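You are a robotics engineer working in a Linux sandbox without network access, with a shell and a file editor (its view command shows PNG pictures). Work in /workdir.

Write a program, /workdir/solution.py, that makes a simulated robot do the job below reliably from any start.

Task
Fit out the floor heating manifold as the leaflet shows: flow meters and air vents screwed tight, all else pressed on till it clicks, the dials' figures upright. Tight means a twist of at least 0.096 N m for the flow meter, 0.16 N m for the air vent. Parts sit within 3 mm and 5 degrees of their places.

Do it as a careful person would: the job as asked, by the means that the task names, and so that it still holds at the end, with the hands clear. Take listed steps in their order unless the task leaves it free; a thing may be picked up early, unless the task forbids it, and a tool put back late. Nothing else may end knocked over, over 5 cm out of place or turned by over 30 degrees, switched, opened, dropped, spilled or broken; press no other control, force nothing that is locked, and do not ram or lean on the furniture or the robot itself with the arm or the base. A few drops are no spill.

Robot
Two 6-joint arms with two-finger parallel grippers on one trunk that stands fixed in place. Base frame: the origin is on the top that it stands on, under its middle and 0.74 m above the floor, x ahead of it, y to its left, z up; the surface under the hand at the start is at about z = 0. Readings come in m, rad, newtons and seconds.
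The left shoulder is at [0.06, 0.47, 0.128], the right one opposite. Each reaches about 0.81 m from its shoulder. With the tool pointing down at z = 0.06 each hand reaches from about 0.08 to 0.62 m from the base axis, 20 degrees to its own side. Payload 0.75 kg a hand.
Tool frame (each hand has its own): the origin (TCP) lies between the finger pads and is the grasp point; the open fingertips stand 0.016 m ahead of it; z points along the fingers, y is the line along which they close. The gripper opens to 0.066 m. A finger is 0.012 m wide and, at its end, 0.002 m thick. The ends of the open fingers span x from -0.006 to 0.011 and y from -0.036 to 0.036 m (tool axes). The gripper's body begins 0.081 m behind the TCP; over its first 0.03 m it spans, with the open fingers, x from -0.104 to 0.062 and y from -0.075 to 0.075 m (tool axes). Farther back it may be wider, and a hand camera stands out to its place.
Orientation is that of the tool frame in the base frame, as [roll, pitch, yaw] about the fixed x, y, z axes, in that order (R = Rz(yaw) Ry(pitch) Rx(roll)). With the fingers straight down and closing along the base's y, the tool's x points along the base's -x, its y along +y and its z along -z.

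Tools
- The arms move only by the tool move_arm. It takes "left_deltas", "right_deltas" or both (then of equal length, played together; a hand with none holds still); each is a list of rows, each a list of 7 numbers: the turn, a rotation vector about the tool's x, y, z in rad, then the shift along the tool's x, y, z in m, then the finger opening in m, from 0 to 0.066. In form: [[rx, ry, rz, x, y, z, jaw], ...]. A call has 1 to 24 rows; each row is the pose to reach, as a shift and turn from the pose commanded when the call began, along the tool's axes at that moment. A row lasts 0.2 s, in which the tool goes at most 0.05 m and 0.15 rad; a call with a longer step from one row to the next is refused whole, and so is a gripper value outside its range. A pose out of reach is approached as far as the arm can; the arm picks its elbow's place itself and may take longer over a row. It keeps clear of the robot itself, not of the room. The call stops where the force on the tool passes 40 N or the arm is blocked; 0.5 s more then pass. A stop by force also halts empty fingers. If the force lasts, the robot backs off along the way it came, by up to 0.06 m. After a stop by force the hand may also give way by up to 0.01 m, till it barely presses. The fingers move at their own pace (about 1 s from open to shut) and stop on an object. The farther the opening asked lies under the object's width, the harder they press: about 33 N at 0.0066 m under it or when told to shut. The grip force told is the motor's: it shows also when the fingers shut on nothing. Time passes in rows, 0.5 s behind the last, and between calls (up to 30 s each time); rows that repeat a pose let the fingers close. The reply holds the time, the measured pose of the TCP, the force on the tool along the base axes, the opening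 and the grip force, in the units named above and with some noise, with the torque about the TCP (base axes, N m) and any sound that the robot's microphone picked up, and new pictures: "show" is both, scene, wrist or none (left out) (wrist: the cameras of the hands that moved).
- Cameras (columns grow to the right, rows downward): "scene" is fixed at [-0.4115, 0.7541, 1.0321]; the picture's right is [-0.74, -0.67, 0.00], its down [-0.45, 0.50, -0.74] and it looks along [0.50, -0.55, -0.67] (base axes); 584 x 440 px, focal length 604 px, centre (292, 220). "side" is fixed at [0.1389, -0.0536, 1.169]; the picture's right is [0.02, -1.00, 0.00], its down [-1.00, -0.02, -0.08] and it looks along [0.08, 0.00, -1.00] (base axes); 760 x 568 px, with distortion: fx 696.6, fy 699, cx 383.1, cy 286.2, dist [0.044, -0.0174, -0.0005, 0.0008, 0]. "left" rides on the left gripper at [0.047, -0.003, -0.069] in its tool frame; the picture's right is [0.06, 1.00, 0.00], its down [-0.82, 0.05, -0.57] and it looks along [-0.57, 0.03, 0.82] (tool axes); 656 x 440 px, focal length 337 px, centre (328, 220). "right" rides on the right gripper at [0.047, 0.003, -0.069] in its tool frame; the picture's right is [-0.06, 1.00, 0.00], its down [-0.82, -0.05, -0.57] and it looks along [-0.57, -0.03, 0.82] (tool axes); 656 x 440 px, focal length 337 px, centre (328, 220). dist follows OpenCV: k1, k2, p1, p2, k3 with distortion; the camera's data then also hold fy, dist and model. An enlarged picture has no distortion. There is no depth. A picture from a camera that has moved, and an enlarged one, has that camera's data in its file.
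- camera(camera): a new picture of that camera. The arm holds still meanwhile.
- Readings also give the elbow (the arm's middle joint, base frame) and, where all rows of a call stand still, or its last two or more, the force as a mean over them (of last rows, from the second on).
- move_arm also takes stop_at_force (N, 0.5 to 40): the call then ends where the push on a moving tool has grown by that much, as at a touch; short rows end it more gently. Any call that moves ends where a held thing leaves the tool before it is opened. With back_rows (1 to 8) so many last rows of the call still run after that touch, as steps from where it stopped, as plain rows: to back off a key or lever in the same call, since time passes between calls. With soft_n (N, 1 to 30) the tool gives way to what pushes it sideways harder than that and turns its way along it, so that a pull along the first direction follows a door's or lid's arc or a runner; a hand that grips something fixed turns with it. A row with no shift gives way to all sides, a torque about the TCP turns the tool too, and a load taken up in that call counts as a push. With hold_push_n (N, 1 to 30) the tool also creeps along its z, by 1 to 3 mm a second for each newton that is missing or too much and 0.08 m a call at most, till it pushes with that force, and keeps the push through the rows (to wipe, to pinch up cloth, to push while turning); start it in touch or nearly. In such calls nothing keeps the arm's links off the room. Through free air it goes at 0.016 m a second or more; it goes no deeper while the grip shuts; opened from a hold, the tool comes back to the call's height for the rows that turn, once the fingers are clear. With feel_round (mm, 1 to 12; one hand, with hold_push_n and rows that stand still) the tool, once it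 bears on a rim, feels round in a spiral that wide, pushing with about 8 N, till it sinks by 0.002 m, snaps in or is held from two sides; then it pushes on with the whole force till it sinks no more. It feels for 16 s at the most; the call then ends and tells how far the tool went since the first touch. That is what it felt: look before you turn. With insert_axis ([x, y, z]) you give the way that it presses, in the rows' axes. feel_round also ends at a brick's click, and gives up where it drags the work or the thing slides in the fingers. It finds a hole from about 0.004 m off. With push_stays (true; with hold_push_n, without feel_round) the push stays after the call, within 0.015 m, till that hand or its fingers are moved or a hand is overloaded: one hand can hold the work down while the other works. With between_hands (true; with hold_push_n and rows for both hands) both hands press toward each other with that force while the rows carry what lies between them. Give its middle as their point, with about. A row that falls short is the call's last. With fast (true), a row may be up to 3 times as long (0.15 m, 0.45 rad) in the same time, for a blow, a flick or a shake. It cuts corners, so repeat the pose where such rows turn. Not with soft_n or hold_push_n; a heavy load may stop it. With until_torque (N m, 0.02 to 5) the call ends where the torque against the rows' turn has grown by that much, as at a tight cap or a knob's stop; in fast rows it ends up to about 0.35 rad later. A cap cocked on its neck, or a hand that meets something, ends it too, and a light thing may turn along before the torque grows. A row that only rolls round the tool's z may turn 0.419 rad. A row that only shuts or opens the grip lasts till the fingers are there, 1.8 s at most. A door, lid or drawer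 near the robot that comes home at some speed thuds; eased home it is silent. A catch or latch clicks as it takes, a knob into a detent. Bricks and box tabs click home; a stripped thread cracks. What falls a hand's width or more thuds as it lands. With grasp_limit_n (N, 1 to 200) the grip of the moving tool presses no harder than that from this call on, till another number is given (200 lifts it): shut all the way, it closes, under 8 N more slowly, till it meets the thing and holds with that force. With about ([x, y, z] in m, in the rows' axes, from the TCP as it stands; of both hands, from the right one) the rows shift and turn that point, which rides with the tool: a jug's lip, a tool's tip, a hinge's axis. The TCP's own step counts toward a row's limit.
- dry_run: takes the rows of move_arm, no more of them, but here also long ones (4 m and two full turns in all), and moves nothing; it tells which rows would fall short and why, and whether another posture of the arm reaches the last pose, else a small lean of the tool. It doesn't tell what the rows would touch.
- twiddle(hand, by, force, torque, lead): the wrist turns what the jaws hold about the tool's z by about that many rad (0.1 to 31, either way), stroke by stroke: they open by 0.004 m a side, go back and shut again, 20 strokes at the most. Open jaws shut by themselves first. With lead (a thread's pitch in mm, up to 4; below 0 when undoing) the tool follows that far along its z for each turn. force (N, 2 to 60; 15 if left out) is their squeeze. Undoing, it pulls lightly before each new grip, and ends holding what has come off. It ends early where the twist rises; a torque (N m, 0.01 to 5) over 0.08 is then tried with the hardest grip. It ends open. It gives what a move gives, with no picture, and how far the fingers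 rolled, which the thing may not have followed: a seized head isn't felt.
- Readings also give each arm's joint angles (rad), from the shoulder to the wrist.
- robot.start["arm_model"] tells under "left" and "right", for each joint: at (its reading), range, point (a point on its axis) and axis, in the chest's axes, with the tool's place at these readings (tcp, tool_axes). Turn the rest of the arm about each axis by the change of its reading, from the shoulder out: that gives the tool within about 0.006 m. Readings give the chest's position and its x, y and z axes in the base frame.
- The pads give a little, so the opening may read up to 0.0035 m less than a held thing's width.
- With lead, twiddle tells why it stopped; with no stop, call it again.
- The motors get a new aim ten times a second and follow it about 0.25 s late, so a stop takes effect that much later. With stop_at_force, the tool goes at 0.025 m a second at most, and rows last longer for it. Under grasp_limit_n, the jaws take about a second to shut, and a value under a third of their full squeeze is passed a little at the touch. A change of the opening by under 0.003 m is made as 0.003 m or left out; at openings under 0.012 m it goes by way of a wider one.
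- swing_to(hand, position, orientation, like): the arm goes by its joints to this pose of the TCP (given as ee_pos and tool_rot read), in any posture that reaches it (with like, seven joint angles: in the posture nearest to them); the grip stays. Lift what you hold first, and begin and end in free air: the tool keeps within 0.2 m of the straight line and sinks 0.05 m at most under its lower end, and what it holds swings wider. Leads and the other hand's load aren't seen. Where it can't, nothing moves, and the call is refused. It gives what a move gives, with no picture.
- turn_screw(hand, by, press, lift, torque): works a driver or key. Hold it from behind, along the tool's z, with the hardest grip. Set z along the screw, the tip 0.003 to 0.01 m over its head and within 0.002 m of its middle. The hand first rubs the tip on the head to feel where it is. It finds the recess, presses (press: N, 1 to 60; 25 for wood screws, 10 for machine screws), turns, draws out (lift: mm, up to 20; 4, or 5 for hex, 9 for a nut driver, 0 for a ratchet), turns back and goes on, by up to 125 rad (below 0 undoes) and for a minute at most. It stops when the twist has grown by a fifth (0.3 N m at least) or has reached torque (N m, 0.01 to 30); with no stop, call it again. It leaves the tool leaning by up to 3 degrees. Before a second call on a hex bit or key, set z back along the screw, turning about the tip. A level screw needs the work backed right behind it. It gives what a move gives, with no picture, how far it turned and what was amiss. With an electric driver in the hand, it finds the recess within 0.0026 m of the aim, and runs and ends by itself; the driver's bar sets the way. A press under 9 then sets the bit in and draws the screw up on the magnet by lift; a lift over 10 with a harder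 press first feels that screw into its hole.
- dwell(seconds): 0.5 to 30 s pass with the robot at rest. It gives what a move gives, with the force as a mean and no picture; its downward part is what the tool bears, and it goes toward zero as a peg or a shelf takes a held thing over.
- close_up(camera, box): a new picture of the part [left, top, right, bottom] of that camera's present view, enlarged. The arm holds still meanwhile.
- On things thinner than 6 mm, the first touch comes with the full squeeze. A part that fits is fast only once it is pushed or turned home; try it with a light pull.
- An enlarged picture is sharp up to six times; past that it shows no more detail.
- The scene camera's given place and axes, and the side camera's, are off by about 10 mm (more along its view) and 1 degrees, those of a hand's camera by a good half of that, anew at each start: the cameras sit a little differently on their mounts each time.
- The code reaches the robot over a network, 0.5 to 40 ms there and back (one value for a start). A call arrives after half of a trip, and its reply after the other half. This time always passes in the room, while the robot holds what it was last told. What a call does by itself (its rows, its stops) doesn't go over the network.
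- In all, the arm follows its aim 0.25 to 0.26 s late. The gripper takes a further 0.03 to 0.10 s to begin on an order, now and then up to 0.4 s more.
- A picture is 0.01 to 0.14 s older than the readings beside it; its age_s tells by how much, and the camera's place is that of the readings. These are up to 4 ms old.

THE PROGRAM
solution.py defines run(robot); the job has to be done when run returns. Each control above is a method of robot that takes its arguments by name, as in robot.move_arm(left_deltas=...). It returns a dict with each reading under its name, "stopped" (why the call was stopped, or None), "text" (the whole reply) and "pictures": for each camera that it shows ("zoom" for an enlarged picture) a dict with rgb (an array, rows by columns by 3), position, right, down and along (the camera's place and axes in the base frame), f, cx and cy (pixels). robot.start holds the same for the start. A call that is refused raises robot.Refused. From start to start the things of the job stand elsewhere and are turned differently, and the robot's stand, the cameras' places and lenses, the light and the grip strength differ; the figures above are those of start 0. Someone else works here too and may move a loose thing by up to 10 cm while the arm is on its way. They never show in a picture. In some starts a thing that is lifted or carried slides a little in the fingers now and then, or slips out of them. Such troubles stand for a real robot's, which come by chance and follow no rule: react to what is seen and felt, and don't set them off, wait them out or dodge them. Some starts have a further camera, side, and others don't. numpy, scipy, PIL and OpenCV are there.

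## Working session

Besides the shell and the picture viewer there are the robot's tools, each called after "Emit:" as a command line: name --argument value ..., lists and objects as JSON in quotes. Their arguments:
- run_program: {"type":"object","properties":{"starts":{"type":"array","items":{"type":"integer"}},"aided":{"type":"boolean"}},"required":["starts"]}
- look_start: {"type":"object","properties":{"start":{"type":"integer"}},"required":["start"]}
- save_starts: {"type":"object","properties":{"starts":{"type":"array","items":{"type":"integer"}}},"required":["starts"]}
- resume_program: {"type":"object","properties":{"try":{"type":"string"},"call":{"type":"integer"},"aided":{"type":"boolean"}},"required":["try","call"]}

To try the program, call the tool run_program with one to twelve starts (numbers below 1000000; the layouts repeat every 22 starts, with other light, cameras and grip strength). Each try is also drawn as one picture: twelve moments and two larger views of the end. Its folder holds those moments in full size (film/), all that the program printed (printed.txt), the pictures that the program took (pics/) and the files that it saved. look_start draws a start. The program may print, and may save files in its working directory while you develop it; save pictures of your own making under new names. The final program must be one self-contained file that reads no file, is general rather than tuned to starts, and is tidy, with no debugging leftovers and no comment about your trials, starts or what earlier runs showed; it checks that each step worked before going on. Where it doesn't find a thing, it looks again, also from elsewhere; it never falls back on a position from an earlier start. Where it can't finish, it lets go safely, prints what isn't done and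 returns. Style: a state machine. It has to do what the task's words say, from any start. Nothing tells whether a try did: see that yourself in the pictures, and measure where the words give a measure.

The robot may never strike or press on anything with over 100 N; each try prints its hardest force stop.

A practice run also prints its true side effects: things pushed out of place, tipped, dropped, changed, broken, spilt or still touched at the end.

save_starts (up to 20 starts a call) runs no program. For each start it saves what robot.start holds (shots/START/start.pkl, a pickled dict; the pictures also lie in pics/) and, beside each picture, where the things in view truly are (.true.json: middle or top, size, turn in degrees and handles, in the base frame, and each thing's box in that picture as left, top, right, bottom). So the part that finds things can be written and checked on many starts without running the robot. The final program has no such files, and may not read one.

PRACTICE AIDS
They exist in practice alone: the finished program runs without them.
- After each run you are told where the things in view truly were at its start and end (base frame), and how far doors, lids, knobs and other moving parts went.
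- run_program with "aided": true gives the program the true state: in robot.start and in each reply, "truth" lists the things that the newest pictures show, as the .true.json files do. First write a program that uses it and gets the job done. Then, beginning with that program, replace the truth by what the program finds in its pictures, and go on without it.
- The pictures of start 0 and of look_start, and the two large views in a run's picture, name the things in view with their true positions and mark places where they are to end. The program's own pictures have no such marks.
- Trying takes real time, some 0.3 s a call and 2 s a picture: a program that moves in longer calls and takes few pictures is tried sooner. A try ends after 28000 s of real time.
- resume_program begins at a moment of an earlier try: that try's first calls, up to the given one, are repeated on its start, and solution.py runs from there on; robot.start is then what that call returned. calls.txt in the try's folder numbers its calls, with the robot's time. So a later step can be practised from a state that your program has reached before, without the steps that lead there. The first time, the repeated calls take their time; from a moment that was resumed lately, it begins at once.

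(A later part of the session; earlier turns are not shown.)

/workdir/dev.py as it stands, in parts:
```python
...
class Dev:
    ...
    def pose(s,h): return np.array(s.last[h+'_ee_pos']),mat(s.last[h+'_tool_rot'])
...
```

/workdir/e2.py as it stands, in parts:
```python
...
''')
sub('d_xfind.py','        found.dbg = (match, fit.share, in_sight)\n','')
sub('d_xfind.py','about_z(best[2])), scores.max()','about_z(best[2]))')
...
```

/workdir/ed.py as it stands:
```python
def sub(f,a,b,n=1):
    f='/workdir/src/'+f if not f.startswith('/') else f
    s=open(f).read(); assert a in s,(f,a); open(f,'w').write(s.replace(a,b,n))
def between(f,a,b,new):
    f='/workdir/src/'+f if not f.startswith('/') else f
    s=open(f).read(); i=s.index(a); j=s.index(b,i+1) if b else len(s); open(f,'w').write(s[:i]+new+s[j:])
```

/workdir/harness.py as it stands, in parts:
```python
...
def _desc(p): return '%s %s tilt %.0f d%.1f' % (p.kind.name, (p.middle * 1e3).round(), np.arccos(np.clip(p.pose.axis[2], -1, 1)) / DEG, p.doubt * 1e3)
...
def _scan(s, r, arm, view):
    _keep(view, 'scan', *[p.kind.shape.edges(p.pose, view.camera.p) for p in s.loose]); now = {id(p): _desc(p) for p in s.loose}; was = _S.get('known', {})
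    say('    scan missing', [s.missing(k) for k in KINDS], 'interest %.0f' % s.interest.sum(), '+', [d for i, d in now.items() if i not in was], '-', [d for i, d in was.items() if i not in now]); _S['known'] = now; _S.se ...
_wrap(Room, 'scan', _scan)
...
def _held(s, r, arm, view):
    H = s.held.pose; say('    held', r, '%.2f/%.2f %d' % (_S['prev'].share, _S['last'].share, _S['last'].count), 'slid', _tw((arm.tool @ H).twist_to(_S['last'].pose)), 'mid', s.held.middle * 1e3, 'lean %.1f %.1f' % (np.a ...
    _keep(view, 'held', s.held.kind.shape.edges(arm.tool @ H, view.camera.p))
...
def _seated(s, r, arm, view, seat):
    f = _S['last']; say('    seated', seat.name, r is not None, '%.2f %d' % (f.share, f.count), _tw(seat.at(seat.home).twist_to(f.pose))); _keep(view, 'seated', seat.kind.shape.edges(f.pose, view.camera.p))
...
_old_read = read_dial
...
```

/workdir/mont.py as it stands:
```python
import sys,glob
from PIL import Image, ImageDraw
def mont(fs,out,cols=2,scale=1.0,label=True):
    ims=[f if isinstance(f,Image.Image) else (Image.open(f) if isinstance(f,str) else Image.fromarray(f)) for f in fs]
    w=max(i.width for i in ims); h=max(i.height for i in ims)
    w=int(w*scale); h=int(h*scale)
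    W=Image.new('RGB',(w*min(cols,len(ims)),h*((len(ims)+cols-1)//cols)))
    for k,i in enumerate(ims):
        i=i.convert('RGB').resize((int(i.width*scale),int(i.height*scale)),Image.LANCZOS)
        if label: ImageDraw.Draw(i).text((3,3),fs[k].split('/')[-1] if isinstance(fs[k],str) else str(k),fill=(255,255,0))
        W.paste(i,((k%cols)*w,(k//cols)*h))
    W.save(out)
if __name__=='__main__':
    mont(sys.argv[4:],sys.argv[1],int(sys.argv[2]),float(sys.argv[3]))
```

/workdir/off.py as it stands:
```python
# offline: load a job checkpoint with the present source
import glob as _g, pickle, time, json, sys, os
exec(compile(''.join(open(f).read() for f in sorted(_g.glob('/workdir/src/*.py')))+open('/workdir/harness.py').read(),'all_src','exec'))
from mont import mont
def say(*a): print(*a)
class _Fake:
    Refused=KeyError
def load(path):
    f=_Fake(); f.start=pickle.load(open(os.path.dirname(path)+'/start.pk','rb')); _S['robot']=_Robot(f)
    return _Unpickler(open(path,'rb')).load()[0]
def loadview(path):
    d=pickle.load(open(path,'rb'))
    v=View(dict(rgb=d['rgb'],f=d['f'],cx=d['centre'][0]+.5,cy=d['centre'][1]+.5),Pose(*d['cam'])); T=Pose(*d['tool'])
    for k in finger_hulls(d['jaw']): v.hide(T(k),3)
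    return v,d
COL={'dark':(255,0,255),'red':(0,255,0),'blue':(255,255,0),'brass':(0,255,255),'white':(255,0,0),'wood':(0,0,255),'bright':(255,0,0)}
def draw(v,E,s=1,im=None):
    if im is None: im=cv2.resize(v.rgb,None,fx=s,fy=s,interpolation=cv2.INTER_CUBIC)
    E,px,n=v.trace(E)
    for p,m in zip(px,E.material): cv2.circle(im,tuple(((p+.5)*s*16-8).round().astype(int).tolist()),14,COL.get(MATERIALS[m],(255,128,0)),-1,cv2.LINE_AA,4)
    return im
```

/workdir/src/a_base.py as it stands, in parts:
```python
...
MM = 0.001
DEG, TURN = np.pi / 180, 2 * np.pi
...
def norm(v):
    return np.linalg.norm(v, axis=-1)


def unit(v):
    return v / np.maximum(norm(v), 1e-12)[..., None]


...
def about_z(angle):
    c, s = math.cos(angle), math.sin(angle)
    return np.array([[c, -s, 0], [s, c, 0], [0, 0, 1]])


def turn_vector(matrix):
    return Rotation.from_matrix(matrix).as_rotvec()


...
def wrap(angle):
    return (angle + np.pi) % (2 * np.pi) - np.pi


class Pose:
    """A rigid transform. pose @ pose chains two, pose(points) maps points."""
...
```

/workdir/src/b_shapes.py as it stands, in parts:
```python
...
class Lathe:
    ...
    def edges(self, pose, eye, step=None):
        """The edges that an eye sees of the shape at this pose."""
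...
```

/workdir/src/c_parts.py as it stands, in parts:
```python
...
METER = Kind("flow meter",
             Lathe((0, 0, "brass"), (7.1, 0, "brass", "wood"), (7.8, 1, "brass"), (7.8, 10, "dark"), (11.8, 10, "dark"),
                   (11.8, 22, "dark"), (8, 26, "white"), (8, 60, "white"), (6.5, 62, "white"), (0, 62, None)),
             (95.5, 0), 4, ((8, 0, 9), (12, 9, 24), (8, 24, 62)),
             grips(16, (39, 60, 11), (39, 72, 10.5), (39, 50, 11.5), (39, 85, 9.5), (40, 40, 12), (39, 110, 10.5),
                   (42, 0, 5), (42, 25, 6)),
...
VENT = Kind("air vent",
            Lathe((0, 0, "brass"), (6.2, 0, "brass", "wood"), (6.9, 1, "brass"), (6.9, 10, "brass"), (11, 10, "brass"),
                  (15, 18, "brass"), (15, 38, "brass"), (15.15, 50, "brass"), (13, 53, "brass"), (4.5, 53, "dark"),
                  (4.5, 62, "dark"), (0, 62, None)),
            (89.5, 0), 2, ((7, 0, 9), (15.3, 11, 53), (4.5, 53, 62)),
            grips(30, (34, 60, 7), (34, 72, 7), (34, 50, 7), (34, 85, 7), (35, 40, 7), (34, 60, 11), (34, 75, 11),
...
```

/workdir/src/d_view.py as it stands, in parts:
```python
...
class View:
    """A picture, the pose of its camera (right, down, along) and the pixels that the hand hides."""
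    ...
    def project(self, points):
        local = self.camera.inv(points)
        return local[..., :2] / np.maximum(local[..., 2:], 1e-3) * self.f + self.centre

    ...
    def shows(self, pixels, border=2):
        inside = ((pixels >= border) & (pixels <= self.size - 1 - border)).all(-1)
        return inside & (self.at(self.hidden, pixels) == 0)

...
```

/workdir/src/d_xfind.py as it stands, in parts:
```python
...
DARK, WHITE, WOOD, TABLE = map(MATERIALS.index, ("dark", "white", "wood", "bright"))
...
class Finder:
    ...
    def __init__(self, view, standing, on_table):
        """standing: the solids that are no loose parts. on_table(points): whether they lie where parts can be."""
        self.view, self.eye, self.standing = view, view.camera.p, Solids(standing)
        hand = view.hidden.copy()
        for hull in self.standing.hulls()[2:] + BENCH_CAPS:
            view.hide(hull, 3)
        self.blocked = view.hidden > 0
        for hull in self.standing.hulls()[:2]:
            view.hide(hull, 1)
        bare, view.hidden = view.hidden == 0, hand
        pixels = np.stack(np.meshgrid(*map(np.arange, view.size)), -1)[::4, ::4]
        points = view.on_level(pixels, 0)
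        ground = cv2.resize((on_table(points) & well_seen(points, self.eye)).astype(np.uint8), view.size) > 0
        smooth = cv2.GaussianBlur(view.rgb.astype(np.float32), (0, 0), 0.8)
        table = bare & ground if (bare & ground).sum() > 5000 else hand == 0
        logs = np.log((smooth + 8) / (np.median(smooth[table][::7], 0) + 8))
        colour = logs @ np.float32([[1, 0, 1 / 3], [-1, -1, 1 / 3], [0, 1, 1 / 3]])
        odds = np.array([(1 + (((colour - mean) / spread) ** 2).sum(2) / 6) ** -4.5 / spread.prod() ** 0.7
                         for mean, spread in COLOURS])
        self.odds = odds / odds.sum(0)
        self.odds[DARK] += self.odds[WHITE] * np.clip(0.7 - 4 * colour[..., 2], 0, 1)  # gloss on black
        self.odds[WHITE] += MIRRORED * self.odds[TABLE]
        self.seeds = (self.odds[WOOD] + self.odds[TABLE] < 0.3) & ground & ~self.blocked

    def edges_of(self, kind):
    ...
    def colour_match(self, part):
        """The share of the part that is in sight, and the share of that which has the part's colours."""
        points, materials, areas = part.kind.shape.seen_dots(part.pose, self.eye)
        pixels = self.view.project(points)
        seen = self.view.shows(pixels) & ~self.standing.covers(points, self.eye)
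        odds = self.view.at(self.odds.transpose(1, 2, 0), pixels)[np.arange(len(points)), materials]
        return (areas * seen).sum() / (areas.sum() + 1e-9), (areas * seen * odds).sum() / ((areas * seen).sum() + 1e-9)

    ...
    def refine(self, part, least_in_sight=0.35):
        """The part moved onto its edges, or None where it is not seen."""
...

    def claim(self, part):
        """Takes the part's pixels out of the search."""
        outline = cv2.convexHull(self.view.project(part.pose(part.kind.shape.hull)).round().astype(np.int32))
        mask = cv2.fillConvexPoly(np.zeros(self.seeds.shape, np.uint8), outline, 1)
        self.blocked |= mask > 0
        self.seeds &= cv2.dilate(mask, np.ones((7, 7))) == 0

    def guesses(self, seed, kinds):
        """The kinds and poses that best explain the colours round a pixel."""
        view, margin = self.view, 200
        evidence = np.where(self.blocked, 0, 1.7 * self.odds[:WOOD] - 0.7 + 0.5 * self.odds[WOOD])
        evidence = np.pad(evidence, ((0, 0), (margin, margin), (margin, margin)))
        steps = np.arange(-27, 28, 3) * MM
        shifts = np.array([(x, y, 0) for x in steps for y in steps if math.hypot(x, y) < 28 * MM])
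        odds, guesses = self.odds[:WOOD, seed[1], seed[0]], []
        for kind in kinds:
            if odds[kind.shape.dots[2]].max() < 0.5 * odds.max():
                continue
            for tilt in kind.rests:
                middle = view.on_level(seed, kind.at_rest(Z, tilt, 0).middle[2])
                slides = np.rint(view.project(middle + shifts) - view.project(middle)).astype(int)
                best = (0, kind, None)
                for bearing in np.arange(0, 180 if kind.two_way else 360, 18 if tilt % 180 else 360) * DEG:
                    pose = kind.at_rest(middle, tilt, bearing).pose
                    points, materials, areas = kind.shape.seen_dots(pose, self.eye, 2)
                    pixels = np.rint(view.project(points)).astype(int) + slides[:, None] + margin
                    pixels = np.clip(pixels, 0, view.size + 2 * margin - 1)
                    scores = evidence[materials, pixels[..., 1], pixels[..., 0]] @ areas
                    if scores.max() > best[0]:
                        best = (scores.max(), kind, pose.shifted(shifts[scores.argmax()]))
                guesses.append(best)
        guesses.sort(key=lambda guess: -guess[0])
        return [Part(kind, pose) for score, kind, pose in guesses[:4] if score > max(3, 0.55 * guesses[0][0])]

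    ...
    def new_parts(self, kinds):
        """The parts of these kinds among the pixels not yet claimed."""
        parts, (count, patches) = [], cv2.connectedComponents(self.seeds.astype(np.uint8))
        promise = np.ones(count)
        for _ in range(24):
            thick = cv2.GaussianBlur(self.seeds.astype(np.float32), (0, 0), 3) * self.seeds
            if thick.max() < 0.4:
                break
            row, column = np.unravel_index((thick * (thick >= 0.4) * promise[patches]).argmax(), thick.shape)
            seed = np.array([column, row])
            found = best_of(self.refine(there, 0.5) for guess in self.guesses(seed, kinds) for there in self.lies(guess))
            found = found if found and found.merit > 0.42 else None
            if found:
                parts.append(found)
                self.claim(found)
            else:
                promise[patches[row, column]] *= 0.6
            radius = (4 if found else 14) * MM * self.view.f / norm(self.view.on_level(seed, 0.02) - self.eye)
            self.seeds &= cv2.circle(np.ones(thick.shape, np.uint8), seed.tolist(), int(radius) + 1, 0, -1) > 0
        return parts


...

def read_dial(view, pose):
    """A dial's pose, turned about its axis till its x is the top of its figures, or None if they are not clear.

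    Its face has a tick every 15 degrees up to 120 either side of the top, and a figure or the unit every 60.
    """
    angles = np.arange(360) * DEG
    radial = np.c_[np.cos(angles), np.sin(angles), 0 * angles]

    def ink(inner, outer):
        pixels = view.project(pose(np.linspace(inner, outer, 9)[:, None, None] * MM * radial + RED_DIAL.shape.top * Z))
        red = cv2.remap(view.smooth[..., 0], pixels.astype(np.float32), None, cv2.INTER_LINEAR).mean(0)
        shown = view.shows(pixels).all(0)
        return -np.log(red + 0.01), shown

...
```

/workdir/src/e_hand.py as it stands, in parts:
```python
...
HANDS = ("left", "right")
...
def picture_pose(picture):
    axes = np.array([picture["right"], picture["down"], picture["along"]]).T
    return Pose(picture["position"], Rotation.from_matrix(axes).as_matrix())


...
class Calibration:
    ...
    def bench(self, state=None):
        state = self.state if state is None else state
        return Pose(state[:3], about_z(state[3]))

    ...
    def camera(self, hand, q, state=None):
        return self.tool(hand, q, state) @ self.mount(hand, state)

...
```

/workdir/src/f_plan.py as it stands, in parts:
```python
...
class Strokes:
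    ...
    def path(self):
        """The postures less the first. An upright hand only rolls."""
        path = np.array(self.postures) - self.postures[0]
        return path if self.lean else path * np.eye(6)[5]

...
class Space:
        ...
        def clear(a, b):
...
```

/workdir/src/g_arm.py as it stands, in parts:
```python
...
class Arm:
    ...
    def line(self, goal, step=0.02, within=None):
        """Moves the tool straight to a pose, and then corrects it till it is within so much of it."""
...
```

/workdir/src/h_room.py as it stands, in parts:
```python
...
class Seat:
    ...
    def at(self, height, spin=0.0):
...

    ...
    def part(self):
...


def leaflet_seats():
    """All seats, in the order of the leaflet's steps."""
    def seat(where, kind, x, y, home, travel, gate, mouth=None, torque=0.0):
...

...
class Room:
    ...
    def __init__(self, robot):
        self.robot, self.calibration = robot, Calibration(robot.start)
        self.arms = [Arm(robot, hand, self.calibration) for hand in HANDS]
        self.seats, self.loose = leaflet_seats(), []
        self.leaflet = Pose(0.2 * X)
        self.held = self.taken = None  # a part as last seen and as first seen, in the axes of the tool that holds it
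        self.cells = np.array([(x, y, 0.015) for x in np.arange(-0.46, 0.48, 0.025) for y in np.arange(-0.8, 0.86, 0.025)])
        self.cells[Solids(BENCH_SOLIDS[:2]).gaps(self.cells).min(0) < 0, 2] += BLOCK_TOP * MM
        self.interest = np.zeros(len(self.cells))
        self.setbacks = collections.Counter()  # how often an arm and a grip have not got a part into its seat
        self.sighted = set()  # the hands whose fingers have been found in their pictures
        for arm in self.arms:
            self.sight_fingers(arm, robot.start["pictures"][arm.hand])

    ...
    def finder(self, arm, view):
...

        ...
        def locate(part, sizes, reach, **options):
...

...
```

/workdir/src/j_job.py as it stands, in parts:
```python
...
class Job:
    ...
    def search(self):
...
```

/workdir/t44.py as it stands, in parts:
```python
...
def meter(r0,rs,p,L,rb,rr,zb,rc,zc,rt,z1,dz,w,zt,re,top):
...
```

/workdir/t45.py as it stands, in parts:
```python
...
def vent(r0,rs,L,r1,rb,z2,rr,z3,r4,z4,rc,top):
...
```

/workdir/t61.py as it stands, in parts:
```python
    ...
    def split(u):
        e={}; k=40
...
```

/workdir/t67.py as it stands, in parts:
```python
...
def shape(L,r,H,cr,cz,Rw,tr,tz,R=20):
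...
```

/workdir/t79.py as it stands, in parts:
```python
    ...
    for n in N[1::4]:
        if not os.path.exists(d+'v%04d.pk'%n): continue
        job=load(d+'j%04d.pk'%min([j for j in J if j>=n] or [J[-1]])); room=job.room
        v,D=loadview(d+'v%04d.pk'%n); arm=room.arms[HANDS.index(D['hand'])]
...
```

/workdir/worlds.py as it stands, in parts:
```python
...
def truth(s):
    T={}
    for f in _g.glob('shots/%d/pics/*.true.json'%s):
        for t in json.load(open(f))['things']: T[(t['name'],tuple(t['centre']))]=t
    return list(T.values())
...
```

```bash
cd /workdir && cat > t80.py <<'EOF'
exec(open('off.py').read())
import glob
for s in range(22):
    T=[]
    for f in glob.glob('shots/%d/pics/*.true.json'%s):
        j=json.load(open(f)); T+=(j if isinstance(j,list) else j.get('things',j))
    P=np.unique(np.array([t['centre'] for t in T]),axis=0)
    print(s,len(P),P.min(0)[:2].round(3).tolist(),P.max(0)[:2].round(3).tolist())
job=load('runs/035_start16/j0788.pk'); B=job.room.calibration.bench(); print(B(np.array([[-.076,-.666,0],[-.191,-.666,0],[-.007,-.522,0]]))*1e3)
# top view of the right edge from the scene camera
ims=[]
for s in range(22):
    st=pickle.load(open('shots/%d/start.pkl'%s,'rb')); p=st['pictures']['scene']; v=View(p,picture_pose(p))
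    X_,Y_=np.meshgrid(np.arange(0.8,-0.2,-0.005),np.arange(0.8,-0.9,-0.005),indexing='ij')
    px=v.project(np.stack([X_,Y_,0*X_],-1)).astype(np.float32); im=cv2.remap(v.rgb,px,None,cv2.INTER_LINEAR)
    for y in (0.56,-0.72): im[::4,int((0.8-y)/0.005)]=(255,0,0)
    for x in (-0.1,0.74): im[int((0.8-x)/0.005),::4]=(255,0,0)
    cv2.putText(im,str(s),(2,14),0,.5,(255,255,0),1); ims.append(im)
mont(ims,'v/a.png',4,1.15)
EOF
python3 t80.py
```

```text
0 16 [0.022, -0.521] [0.514, 0.189]
1 16 [0.183, -0.482] [0.616, 0.315]
2 16 [0.177, -0.582] [0.661, 0.272]
3 16 [0.1, -0.455] [0.53, 0.269]
4 16 [0.008, -0.458] [0.652, 0.325]
5 16 [0.2, -0.561] [0.614, 0.3]
6 16 [0.138, -0.578] [0.592, 0.244]
7 16 [0.204, -0.559] [0.622, 0.301]
8 16 [0.114, -0.435] [0.549, 0.359]
9 16 [0.113, -0.523] [0.654, 0.309]
10 16 [0.108, -0.639] [0.678, 0.301]
11 16 [0.122, -0.598] [0.594, 0.303]
12 16 [0.129, -0.487] [0.493, 0.369]
13 16 [0.178, -0.532] [0.561, 0.399]
14 16 [0.16, -0.641] [0.631, 0.302]
15 16 [0.167, -0.554] [0.678, 0.287]
16 16 [0.074, -0.538] [0.516, 0.379]
17 16 [0.125, -0.437] [0.513, 0.408]
18 16 [0.038, -0.599] [0.516, 0.129]
19 16 [0.121, -0.587] [0.669, 0.276]
20 16 [0.182, -0.659] [0.595, 0.108]
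21 16 [0.108, -0.564] [0.62, 0.298]
[[ 192.1 -688.9   -0.6]
 [  77.1 -688.7   -0.6]
 [ 261.4 -545.    -0.6]]
```

View /workdir/v/a.png

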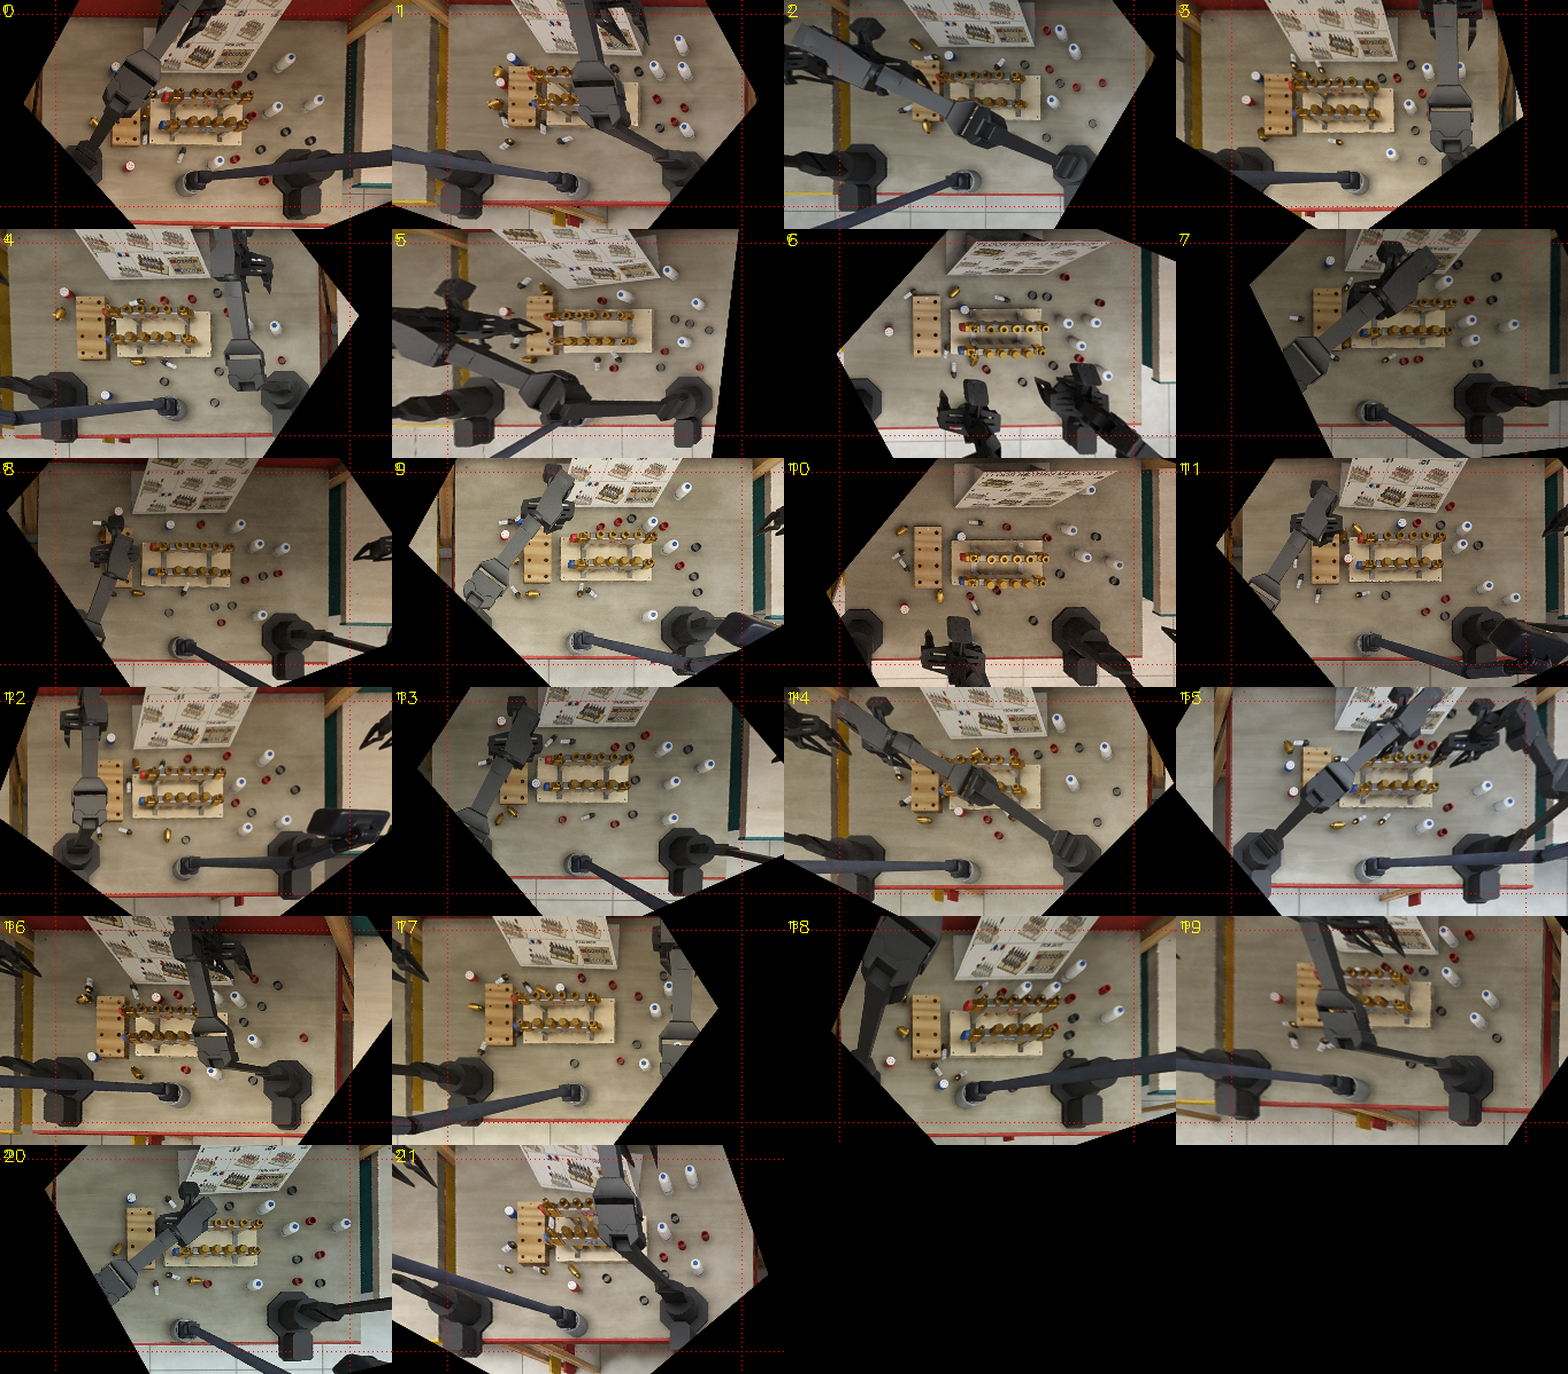

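```bash
cd /workdir && cat > t81.py <<'EOF'
exec(open('off.py').read())
def say(*a): pass
out=[]
for d in sorted(_g.glob('runs/03[45]_start*/')):
    J=sorted(int(os.path.basename(f)[1:5]) for f in _g.glob(d+'j*.pk'))
    for l in open(d+'dev.txt'):
        if 'scan missing' not in l: continue
        plus=l.split(' + [')[1].split('] - [')[0]
        odd=[p for p in re.findall(r"'([^']*)'",plus) if not re.search(r'(collar|ring|actuator|dial).*tilt (0|180) |meter.*tilt 9\d|vent.*tilt (90|89)',p) ]
        if not odd: continue
        n=int(l.split()[1][1:])
        if not os.path.exists(d+'v%04d.pk'%n) or n<25: continue
        job=load(d+'j%04d.pk'%min([j for j in J if j>=n] or [J[-1]])); room=job.room
        v,D=loadview(d+'v%04d.pk'%n); arm=room.arms[HANDS.index(D['hand'])]
        for a_,q in zip(room.arms,D['other']): a_.q=q
        F=room.finder(arm,v)
        for p in room.loose:
            if _desc(p) in odd:
                r=F.refine(p)
                if not r: continue
                ins,m=F.colour_match(r)
                px=v.project(p.middle); rr=int(0.06*v.f/norm(p.middle-v.camera.p)); S=3
                im=draw(v,p.kind.shape.edges(p.pose,v.camera.p,3*MM),S)
                im=np.pad(im,((900,900),(900,900),(0,0))); u,w=(px*S+900).astype(int)
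                im=cv2.resize(im[w-rr*S:w+rr*S,u-rr*S:u+rr*S],(170,170),interpolation=cv2.INTER_AREA)
                cv2.putText(im,'%s:%d %s'%(d[5:8]+d[14:-1],n,p.kind.name[:6]),(2,12),0,.42,(255,255,0),1)
                cv2.putText(im,'%.2f m%.2f s%.2f'%(r.merit,m,r.merit/m/ins**.3/r.likelihood),(2,164),0,.45,(0,255,255),1); out.append(im)
print(len(out)); mont(out[:72],'v/a.png',9,1)
EOF
timeout 560 python3 t81.py
```

```text
11
```

View /workdir/v/a.png

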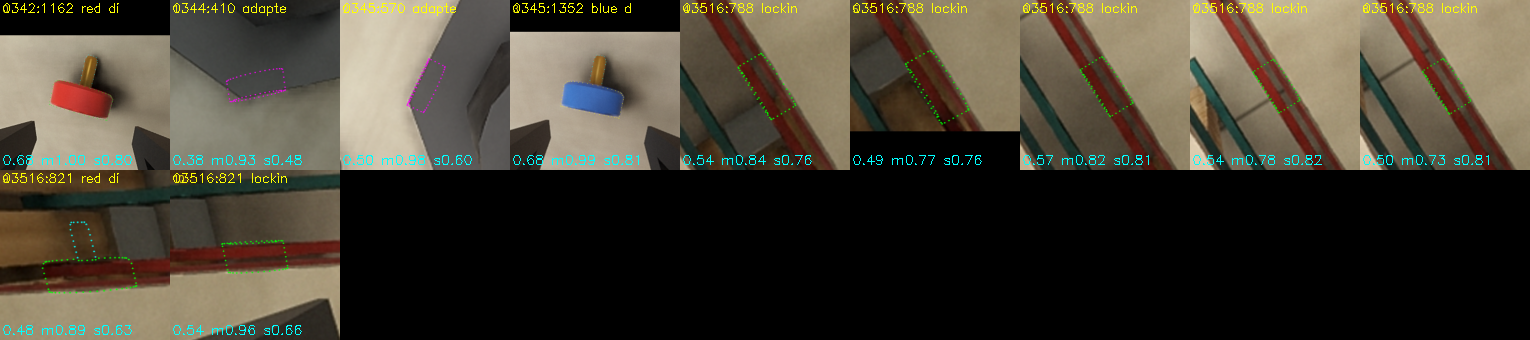

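```bash
cd /workdir && cat > /tmp/e7.py <<'EOF'
exec(open('/workdir/ed.py').read())
between('d_xfind.py','''    def claim(self, part):''','''    def guesses(''','''    def outline(self, part, margin):
        """The pixels that a part covers, and so many more round it."""
        corners = cv2.convexHull(self.view.project(part.pose(part.kind.shape.hull)).round().astype(np.int32))
        mask = cv2.fillConvexPoly(np.zeros(self.seeds.shape, np.uint8), corners, 1)
        return cv2.dilate(mask, np.ones((2 * margin + 1,) * 2)) > 0

    def claim(self, part):
        """Takes the part's pixels out of the search."""
        self.blocked |= self.outline(part, 0)
        self.seeds &= ~self.outline(part, 3)

    def credible(self, part):
        """Whether a find is good enough. A short part on its side has to stand out, as it is like any stripe."""
        if part.kind in (METER, VENT) or part.tilt < 0.1:
            return part.merit > 0.42
        round_it = self.outline(part, 10) & ~self.outline(part, 3) & (self.view.hidden == 0)
        return part.merit * (1 - self.foreign[round_it].sum() / (round_it.sum() + 1)) > 0.42

''')
sub('d_xfind.py','''        self.seeds = (self.odds[WOOD] + self.odds[TABLE] < 0.3) & ground & ~self.blocked
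''','''        self.foreign = self.odds[WOOD] + self.odds[TABLE] < 0.3
        self.seeds = self.foreign & ground & ~self.blocked
''')
sub('d_xfind.py','''found if found and found.merit > 0.42 else None''','''found if found and self.credible(found) else None''')
between('d_xfind.py','''    def ink(inner, outer):''',None,'''    def ink(face, inner, outer):
        pixels = view.project(face(np.linspace(inner, outer, 9)[:, None, None] * MM * radial))
        red = cv2.remap(view.smooth[..., 0], pixels.astype(np.float32), None, cv2.INTER_LINEAR).mean(0)
        shown = view.shows(pixels).all(0)
        return -np.log(red + 0.01), shown

    def match(values, shown, pattern, width):
        def circular(a, b):
            return np.fft.irfft(np.fft.rfft(a) * np.conj(np.fft.rfft(b)), 360)
        window = np.exp(-0.5 * (wrap(angles) / width) ** 2)
        ripple = (values - circular(values * shown, window) / (circular(shown, window) + 1e-6)) * shown
        return circular(ripple, pattern) / (norm(ripple) * np.sqrt(circular(shown, pattern ** 2).clip(1)) + 1e-9)

    def tick_match(face):
        return match(*ink(face, 13.6, 15.4), np.cos(24 * angles) * np.sign(126 * DEG - np.abs(wrap(angles))), 8 * DEG)

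    offsets = itertools.product(np.linspace(-1.6, 1.6, 9) * MM, repeat=2)
    face = max((pose @ Pose([x, y, RED_DIAL.shape.top]) for x, y in offsets), key=lambda face: tick_match(face).max())
    ticks = tick_match(face)
    scores = ticks + 0.5 * match(*ink(face, 7.5, 12), np.cos(6 * angles), 30 * DEG)
    best = scores.argmax()
    rival = scores[np.abs(wrap(angles - angles[best])) > 10 * DEG].max()
    if ticks[best] < 0.35 or scores[best] - rival < 0.08:
        return None
    before, here, after = ticks[np.arange(best - 1, best + 2) % 360]
    fine = np.clip(0.5 * (before - after) / min(before - 2 * here + after, -1e-6), -1, 1)
    return pose @ Pose(R=about_z((best + fine) * DEG))
''')
EOF
python3 /tmp/e7.py
sed -i "s/cv2.putText(im,'%.2f m%.2f s%.2f'%(r.merit,m,r.merit\/m\/ins\*\*.3\/r.likelihood)/print(d,n,p.kind.name,round(r.merit,2),F.credible(r)); cv2.putText(im,'x'/" t81.py; timeout 500 python3 t81.py
cat > t82.py <<'EOF'
exec(open('off.py').read())
new=_old_read
g=dict(globals()); s=open('src_bak5/d_xfind.py').read(); exec(s[s.index('def read_dial'):],g); old=g['read_dial']
def ang(r,P): return None if r is None else round(turn_vector(P.R.T@r.R)[2]/DEG,1)
cnt=collections.Counter()
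for d in sorted(_g.glob('runs/03[45]_start*/')):
    row=[]
    for f in sorted(_g.glob(d+'o*_held.jpg')):
        n=int(os.path.basename(f)[1:5]); D=pickle.load(open(d+'v%04d.pk'%n,'rb'))
        if 'dial' not in D['held'][0]: continue
        v,D=loadview(d+'v%04d.pk'%n); T=Pose(*D['tool']); P=T@Pose(*D['held'][1:]); sh=RED_DIAL.shape
        fit=v.locate(lambda there: sh.edges(there,v.camera.p),P,P(sh.middle),np.kron(np.eye(2),T.R)@np.diag(np.r_[np.array([.7,.7,.7])*DEG,np.array([2,.6,2])*MM]),16)
        a,b=ang(old(v,fit.pose),fit.pose),ang(new(v,fit.pose),fit.pose)
        cnt[a is not None,b is not None]+=1
        if a is None or b is None or abs(wrap((a-b)*DEG))>1*DEG: row.append((n,a,b))
    print(d,row)
print(cnt)
EOF
timeout 500 python3 t82.py
```

```text
runs/034_start2/ 1162 red dial 0.68 True
runs/034_start4/ 410 adapter ring 0.38 False
runs/034_start5/ 570 adapter ring 0.5 False
runs/034_start5/ 1352 blue dial 0.68 True
runs/035_start16/ 788 locking collar 0.54 False
runs/035_start16/ 788 locking collar 0.49 False
runs/035_start16/ 788 locking collar 0.57 True
runs/035_start16/ 788 locking collar 0.54 True
runs/035_start16/ 788 locking collar 0.5 False
runs/035_start16/ 821 red dial 0.48 False
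runs/035_start16/ 821 locking collar 0.54 False
11
runs/034_start0/ [(1188, None, np.float64(-1.2)), (1193, None, np.float64(-1.6)), (1224, np.float64(-0.1), None)]
runs/034_start1/ []
runs/034_start10/ [(1096, None, np.float64(-58.9))]
runs/034_start11/ [(1129, None, np.float64(0.1))]
runs/034_start2/ [(1151, None, None), (1155, None, None), (1181, None, np.float64(0.6)), (1184, None, np.float64(0.2))]
runs/034_start3/ [(1311, np.float64(0.0), None)]
runs/034_start4/ []
runs/034_start5/ [(1341, None, None), (1345, None, None)]
runs/034_start6/ [(1155, None, None), (1158, None, None), (1161, None, None), (1164, None, None), (1168, None, None)]
runs/034_start7/ []
runs/034_start8/ []
runs/034_start9/ []
runs/035_start1/ [(1272, np.float64(0.0), np.float64(-1.1)), (1276, np.float64(-0.3), None)]
runs/035_start12/ []
runs/035_start13/ [(1218, None, np.float64(-0.6))]
runs/035_start14/ [(1160, None, np.float64(-60.0)), (1163, None, np.float64(-1.0))]
runs/035_start15/ []
runs/035_start16/ [(1361, None, np.float64(-0.1)), (1365, None, np.float64(-0.2)), (1387, None, np.float64(-0.6)), (1390, None, np.float64(-0.8)), (1415, None, np.float64(-2.1)), (1447, np.float64(0.4), None), (1502, None, None), (1508, np.float64(0.1), None), (1511, np.float64(0.1), None)]
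runs/035_start17/ [(1239, None, np.float64(-0.7)), (1243, None, None)]
runs/035_start18/ [(1197, None, np.float64(-0.5)), (1223, None, np.float64(-1.0)), (1227, None, np.float64(-58.9))]
runs/035_start19/ [(1072, None, None), (1076, np.float64(-61.6), None), (1079, np.float64(-0.1), None), (1082, np.float64(-0.1), None)]
runs/035_start20/ [(1180, None, np.float64(0.1)), (1183, None, np.float64(0.1)), (1205, np.float64(-1.1), np.float64(0.3))]
runs/035_start21/ [(1131, np.float64(-0.0), None), (1135, np.float64(0.1), None), (1178, np.float64(0.1), None)]
runs/035_start7/ [(1300, np.float64(1.2), None), (1306, np.float64(-0.0), None)]
Counter({(True, True): 118, (False, True): 20, (True, False): 14, (False, False): 12})
```

```bash
cd /workdir && cat > t83.py <<'EOF'
exec(open('off.py').read())
# collect dial views: held and seated, with fitted pose
items=[]
for d in sorted(_g.glob('runs/03[45]_start*/')):
    for f in sorted(_g.glob(d+'o*_held.jpg')):
        n=int(os.path.basename(f)[1:5]); D=pickle.load(open(d+'v%04d.pk'%n,'rb'))
        if 'dial' not in D['held'][0]: continue
        v,D=loadview(d+'v%04d.pk'%n); T=Pose(*D['tool']); P=T@Pose(*D['held'][1:]); sh=(RED_DIAL if 'red' in D['held'][0] else BLUE_DIAL).shape
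        fit=v.locate(lambda there: sh.edges(there,v.camera.p),P,P(sh.middle),np.kron(np.eye(2),T.R)@np.diag(np.r_[np.array([.7,.7,.7])*DEG,np.array([2,.6,2])*MM]),16)
        items.append((d,n,'held',fit.pose.p,fit.pose.R))
    for f in sorted(_g.glob(d+'o*_seated.jpg')):
        n=int(os.path.basename(f)[1:5]); l=[l for l in open(d+'dev.txt') if '#%d '%n in l and 'seated' in l][0]
        if 'dial' not in l: continue
        v,D=loadview(d+'v%04d.pk'%n); seat=leaflet_seats()[-2 if 'red' in l else -1]; P=seat.at(seat.home); sh=seat.kind.shape
        fit=v.locate(lambda there: sh.edges(there,v.camera.p),P,P.p,np.diag([2 * DEG, 2 * DEG, 0.01 * DEG, 0.6 * MM, 0.6 * MM, 3 * MM]),16)
        items.append((d,n,'seat',fit.pose.p,fit.pose.R))
pickle.dump(items,open('dials.pk','wb')); print(len(items))
g=dict(globals()); s=open('src_bak5/d_xfind.py').read(); exec(s[s.index('def read_dial'):],g); old=g['read_dial']
ims=[]; u=np.linspace(-21,21,168)*MM; G=np.stack([*np.meshgrid(-u,-u,indexing='ij'),np.full((168,168),.035)],-1)
for d,n,w,p,R in items[::3]:
    v,D=loadview(d+'v%04d.pk'%n); P=Pose(p,R); a=old(v,P); b=_old_read(v,P)
    im=cv2.remap(v.rgb,v.project((b or a or P)(G)).astype(np.float32),None,cv2.INTER_CUBIC)
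    cv2.putText(im,'%s %s%s'%(w,'O'*bool(a),'N'*bool(b)),(2,164),0,.45,(0,255,0),1); ims.append(im)
mont(ims,'v/a.png',9,1)
EOF
timeout 560 python3 t83.py
```

```text
207
```

View /workdir/v/a.png

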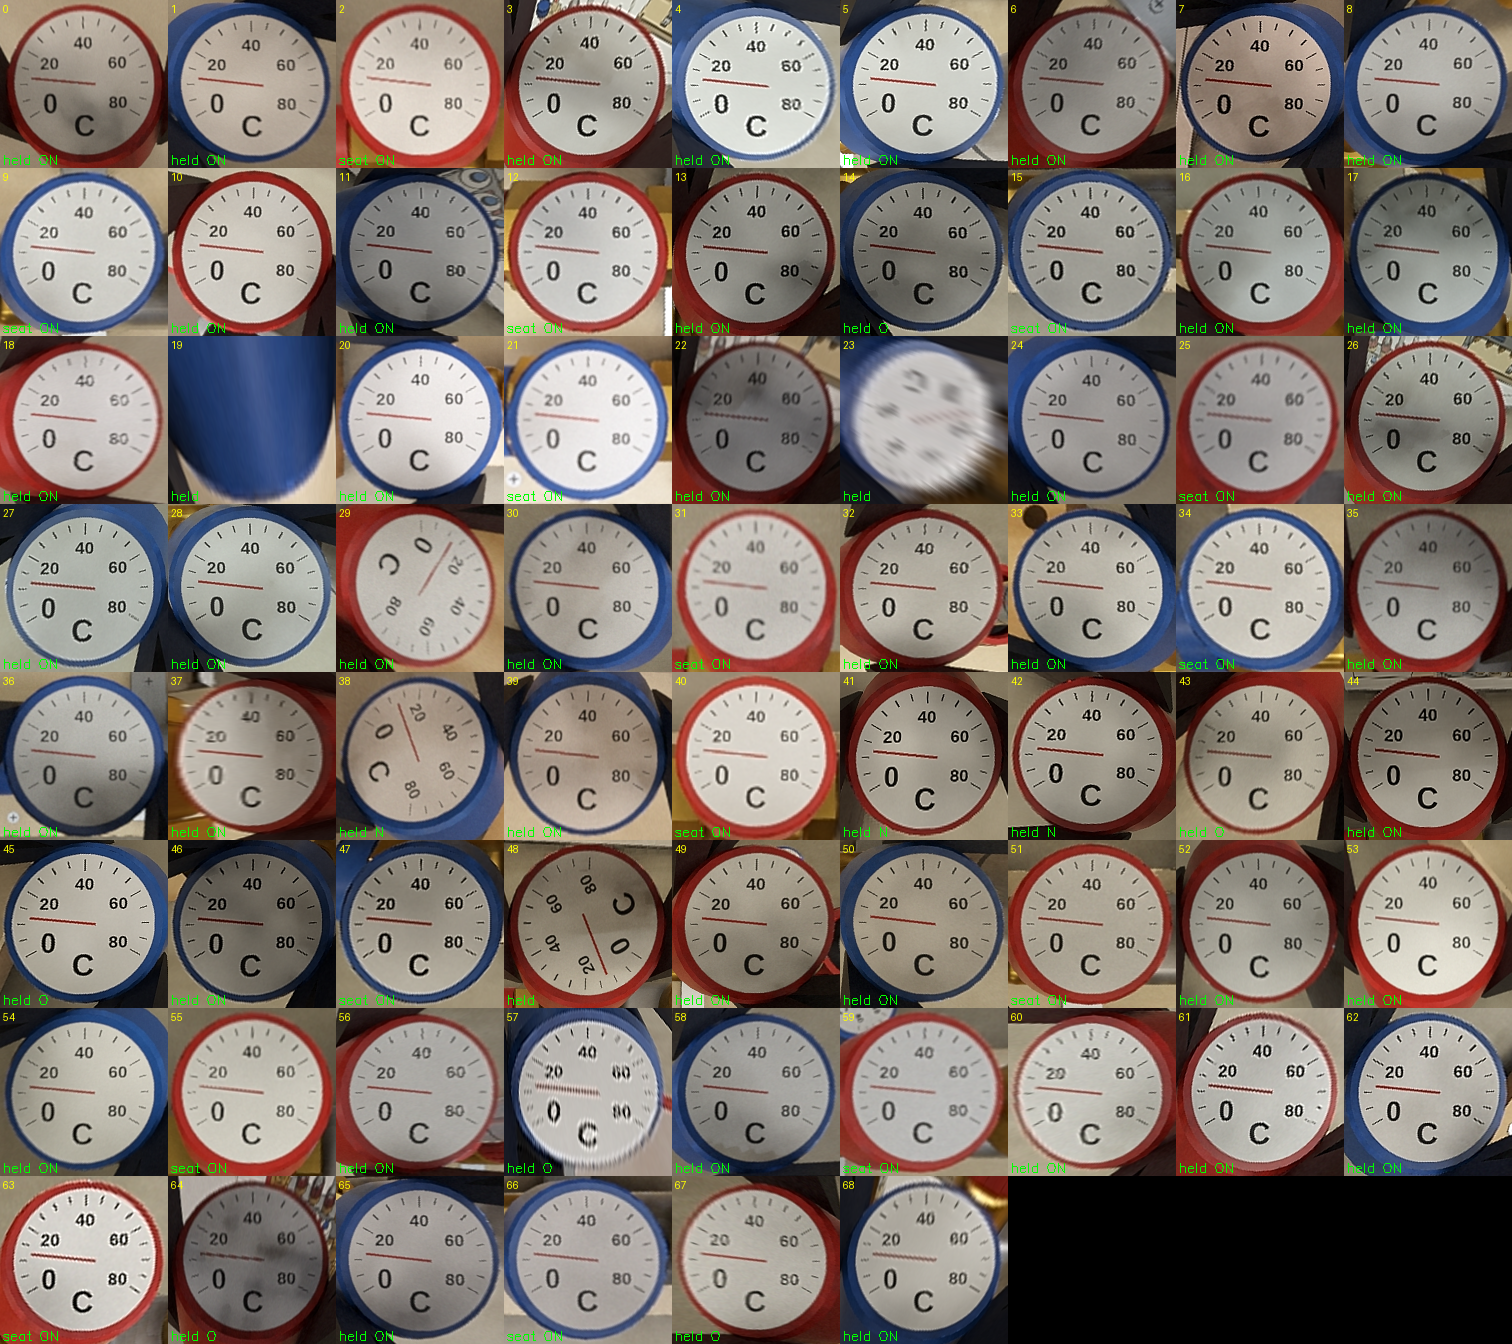

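```bash
cd /workdir && cat > /tmp/e8.py <<'EOF'
exec(open('/workdir/ed.py').read())
between('d_xfind.py','''def read_dial(view, pose):''',None,'''FACE_PIXEL, FACE_HALF = 0.25 * MM, 66


def dial_print():
    """The print on a dial's face: ticks, needle, figures and unit."""
    face = np.zeros((2 * FACE_HALF + 1,) * 2, np.uint8)

    def pixel(radius, degrees):
        return FACE_HALF + radius * MM / FACE_PIXEL * np.array([math.sin(degrees * DEG), -math.cos(degrees * DEG)])

    for degrees, inner, outer in [(degrees, 13.5, 15.8) for degrees in range(-120, 121, 15)] + [(-84, -2.5, 13.5)]:
        ends = (np.rint(16 * pixel(radius, degrees)).astype(int).tolist() for radius in (inner, outer))
        cv2.line(face, *ends, 200, 1, cv2.LINE_AA, 4)
    for degrees, text in zip(range(-120, 181, 60), ("0", "20", "40", "60", "80", "C")):
        font = (cv2.FONT_HERSHEY_SIMPLEX, 0.8 if len(text) == 1 else 0.5)
        (width, height), _ = cv2.getTextSize(text, *font, 1)
        corner = np.rint(pixel(10.3, degrees) + (1 - width / 2, height / 2 - 1)).astype(int).tolist()
        cv2.putText(face, text, corner, *font, 255, 3 - len(text), cv2.LINE_AA)
    return cv2.GaussianBlur(face.astype(np.float32), (0, 0), 1.6)


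DIAL_PRINT = dial_print()


def read_dial(view, pose):
    """A dial's pose, turned about its axis till its x is the top of its figures, or None if they are not clear."""
    steps = np.arange(FACE_HALF + 8, -FACE_HALF - 9, -1) * FACE_PIXEL
    pixels = view.project(pose(np.stack(np.meshgrid(steps, steps, RED_DIAL.shape.top, indexing="ij"), -1)[:, :, 0]))
    grey = np.log(cv2.remap(view.smooth[..., 1], pixels.astype(np.float32), None, cv2.INTER_LINEAR) + 0.02)
    ink = cv2.morphologyEx(grey, cv2.MORPH_BLACKHAT, cv2.getStructuringElement(cv2.MORPH_ELLIPSE, (9, 9)))
    ink *= view.shows(pixels) & (np.hypot(steps[:, None], steps) < 16.8 * MM)
    ink = cv2.GaussianBlur(np.minimum(ink, np.percentile(ink, 98)), (0, 0), 1.0)

    def match(degrees):
        turned = cv2.warpAffine(DIAL_PRINT, cv2.getRotationMatrix2D((FACE_HALF,) * 2, degrees, 1), DIAL_PRINT.shape)
        return cv2.matchTemplate(ink, turned, cv2.TM_CCOEFF_NORMED).max()

    coarse = np.arange(0.0, 360, 3)
    scores = np.array([match(degrees) for degrees in coarse])
    best = coarse[scores.argmax()]
    rival = scores[np.abs(wrap((coarse - best) * DEG)) > 20 * DEG].max()
    global _SC; _SC=(scores.max(),rival)
    if scores.max() < rival + 0.08:
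        return None
    return pose @ Pose(R=about_z(max(best + np.arange(-2, 2.1, 0.25), key=match) * DEG))
''')
EOF
python3 /tmp/e8.py; cat > t84.py <<'EOF'
exec(open('off.py').read())
items=pickle.load(open('dials.pk','rb'))
g=dict(globals()); s=open('src_bak5/d_xfind.py').read(); exec(s[s.index('def read_dial'):],g); old=g['read_dial']
ims=[]; u=np.linspace(-21,21,168)*MM; G=np.stack([*np.meshgrid(-u,-u,indexing='ij'),np.full((168,168),.035)],-1); rows=[]; acc=0
t=time.time()
for d,n,w,p,R in items:
    v,D=loadview(d+'v%04d.pk'%n); P=Pose(p,R); a=old(v,P); b=_old_read(v,P)
    diff=turn_vector(a.R.T@b.R)[2]/DEG if a and b else np.nan
    im=cv2.remap(v.rgb,v.project((b or P)(G)).astype(np.float32),None,cv2.INTER_CUBIC)
    if b: acc=acc+im.astype(float)
    cv2.putText(im,'%.2f %.2f %.1f'%(*_SC,diff),(2,164),0,.45,(0,255,0),1); rows.append((_SC[0]-_SC[1],_SC[0],diff,im))
print((time.time()-t)/len(items))
rows.sort(key=lambda r:r[0]); A=np.array([r[:3] for r in rows]); np.set_printoptions(precision=2)
print(A[:30].T); print(np.percentile(A[:,0],[10,25,50,90]),np.percentile(A[:,1],[10,25,50,90])); dd=A[:,2][np.abs(A[:,2])<10]; print(dd.mean(),dd.std(),np.abs(dd).max(),A[:,2][np.abs(A[:,2])>10])
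acc=(acc/acc.max()*255).astype(np.uint8); T=np.pad(255-(DIAL_PRINT/DIAL_PRINT.max()*255).astype(np.uint8),((17,18),(17,18)),constant_values=255)
mix=np.stack([acc[...,1],T,T],-1)
mont([acc,np.stack([T]*3,-1),mix]+[r[3] for r in rows[:24]],'v/a.png',9,1)
EOF
timeout 560 python3 t84.py
```

```text
0.14121086125212592
[[   0.01    0.02    0.02    0.05    0.05    0.05    0.05    0.06    0.06    0.19    0.2     0.21    0.22    0.22    0.23    0.24    0.24    0.24    0.24    0.24    0.24    0.24    0.24    0.24
     0.25    0.25    0.25    0.25    0.25    0.25]
 [   0.16    0.16    0.22    0.47    0.48    0.47    0.27    0.47    0.47    0.78    0.78    0.68    0.79    0.77    0.78    0.8     0.74    0.78    0.79    0.73    0.78    0.78    0.8     0.75
     0.81    0.78    0.81    0.79    0.79    0.8 ]
 [    nan     nan     nan     nan     nan     nan     nan     nan     nan   -0.49   -0.35     nan   -0.56     nan   -0.46   -0.81   -0.68   -0.63   -0.77 -120.07    0.25   -0.53   -0.36   -0.63
    -0.87   -0.86   -0.75   -0.89     nan   -0.53]]
[0.24 0.25 0.27 0.3 ] [0.78 0.79 0.8  0.82]
-0.6345414443060187 0.2185140502138227 1.1459287917605496 [-120.07]
```

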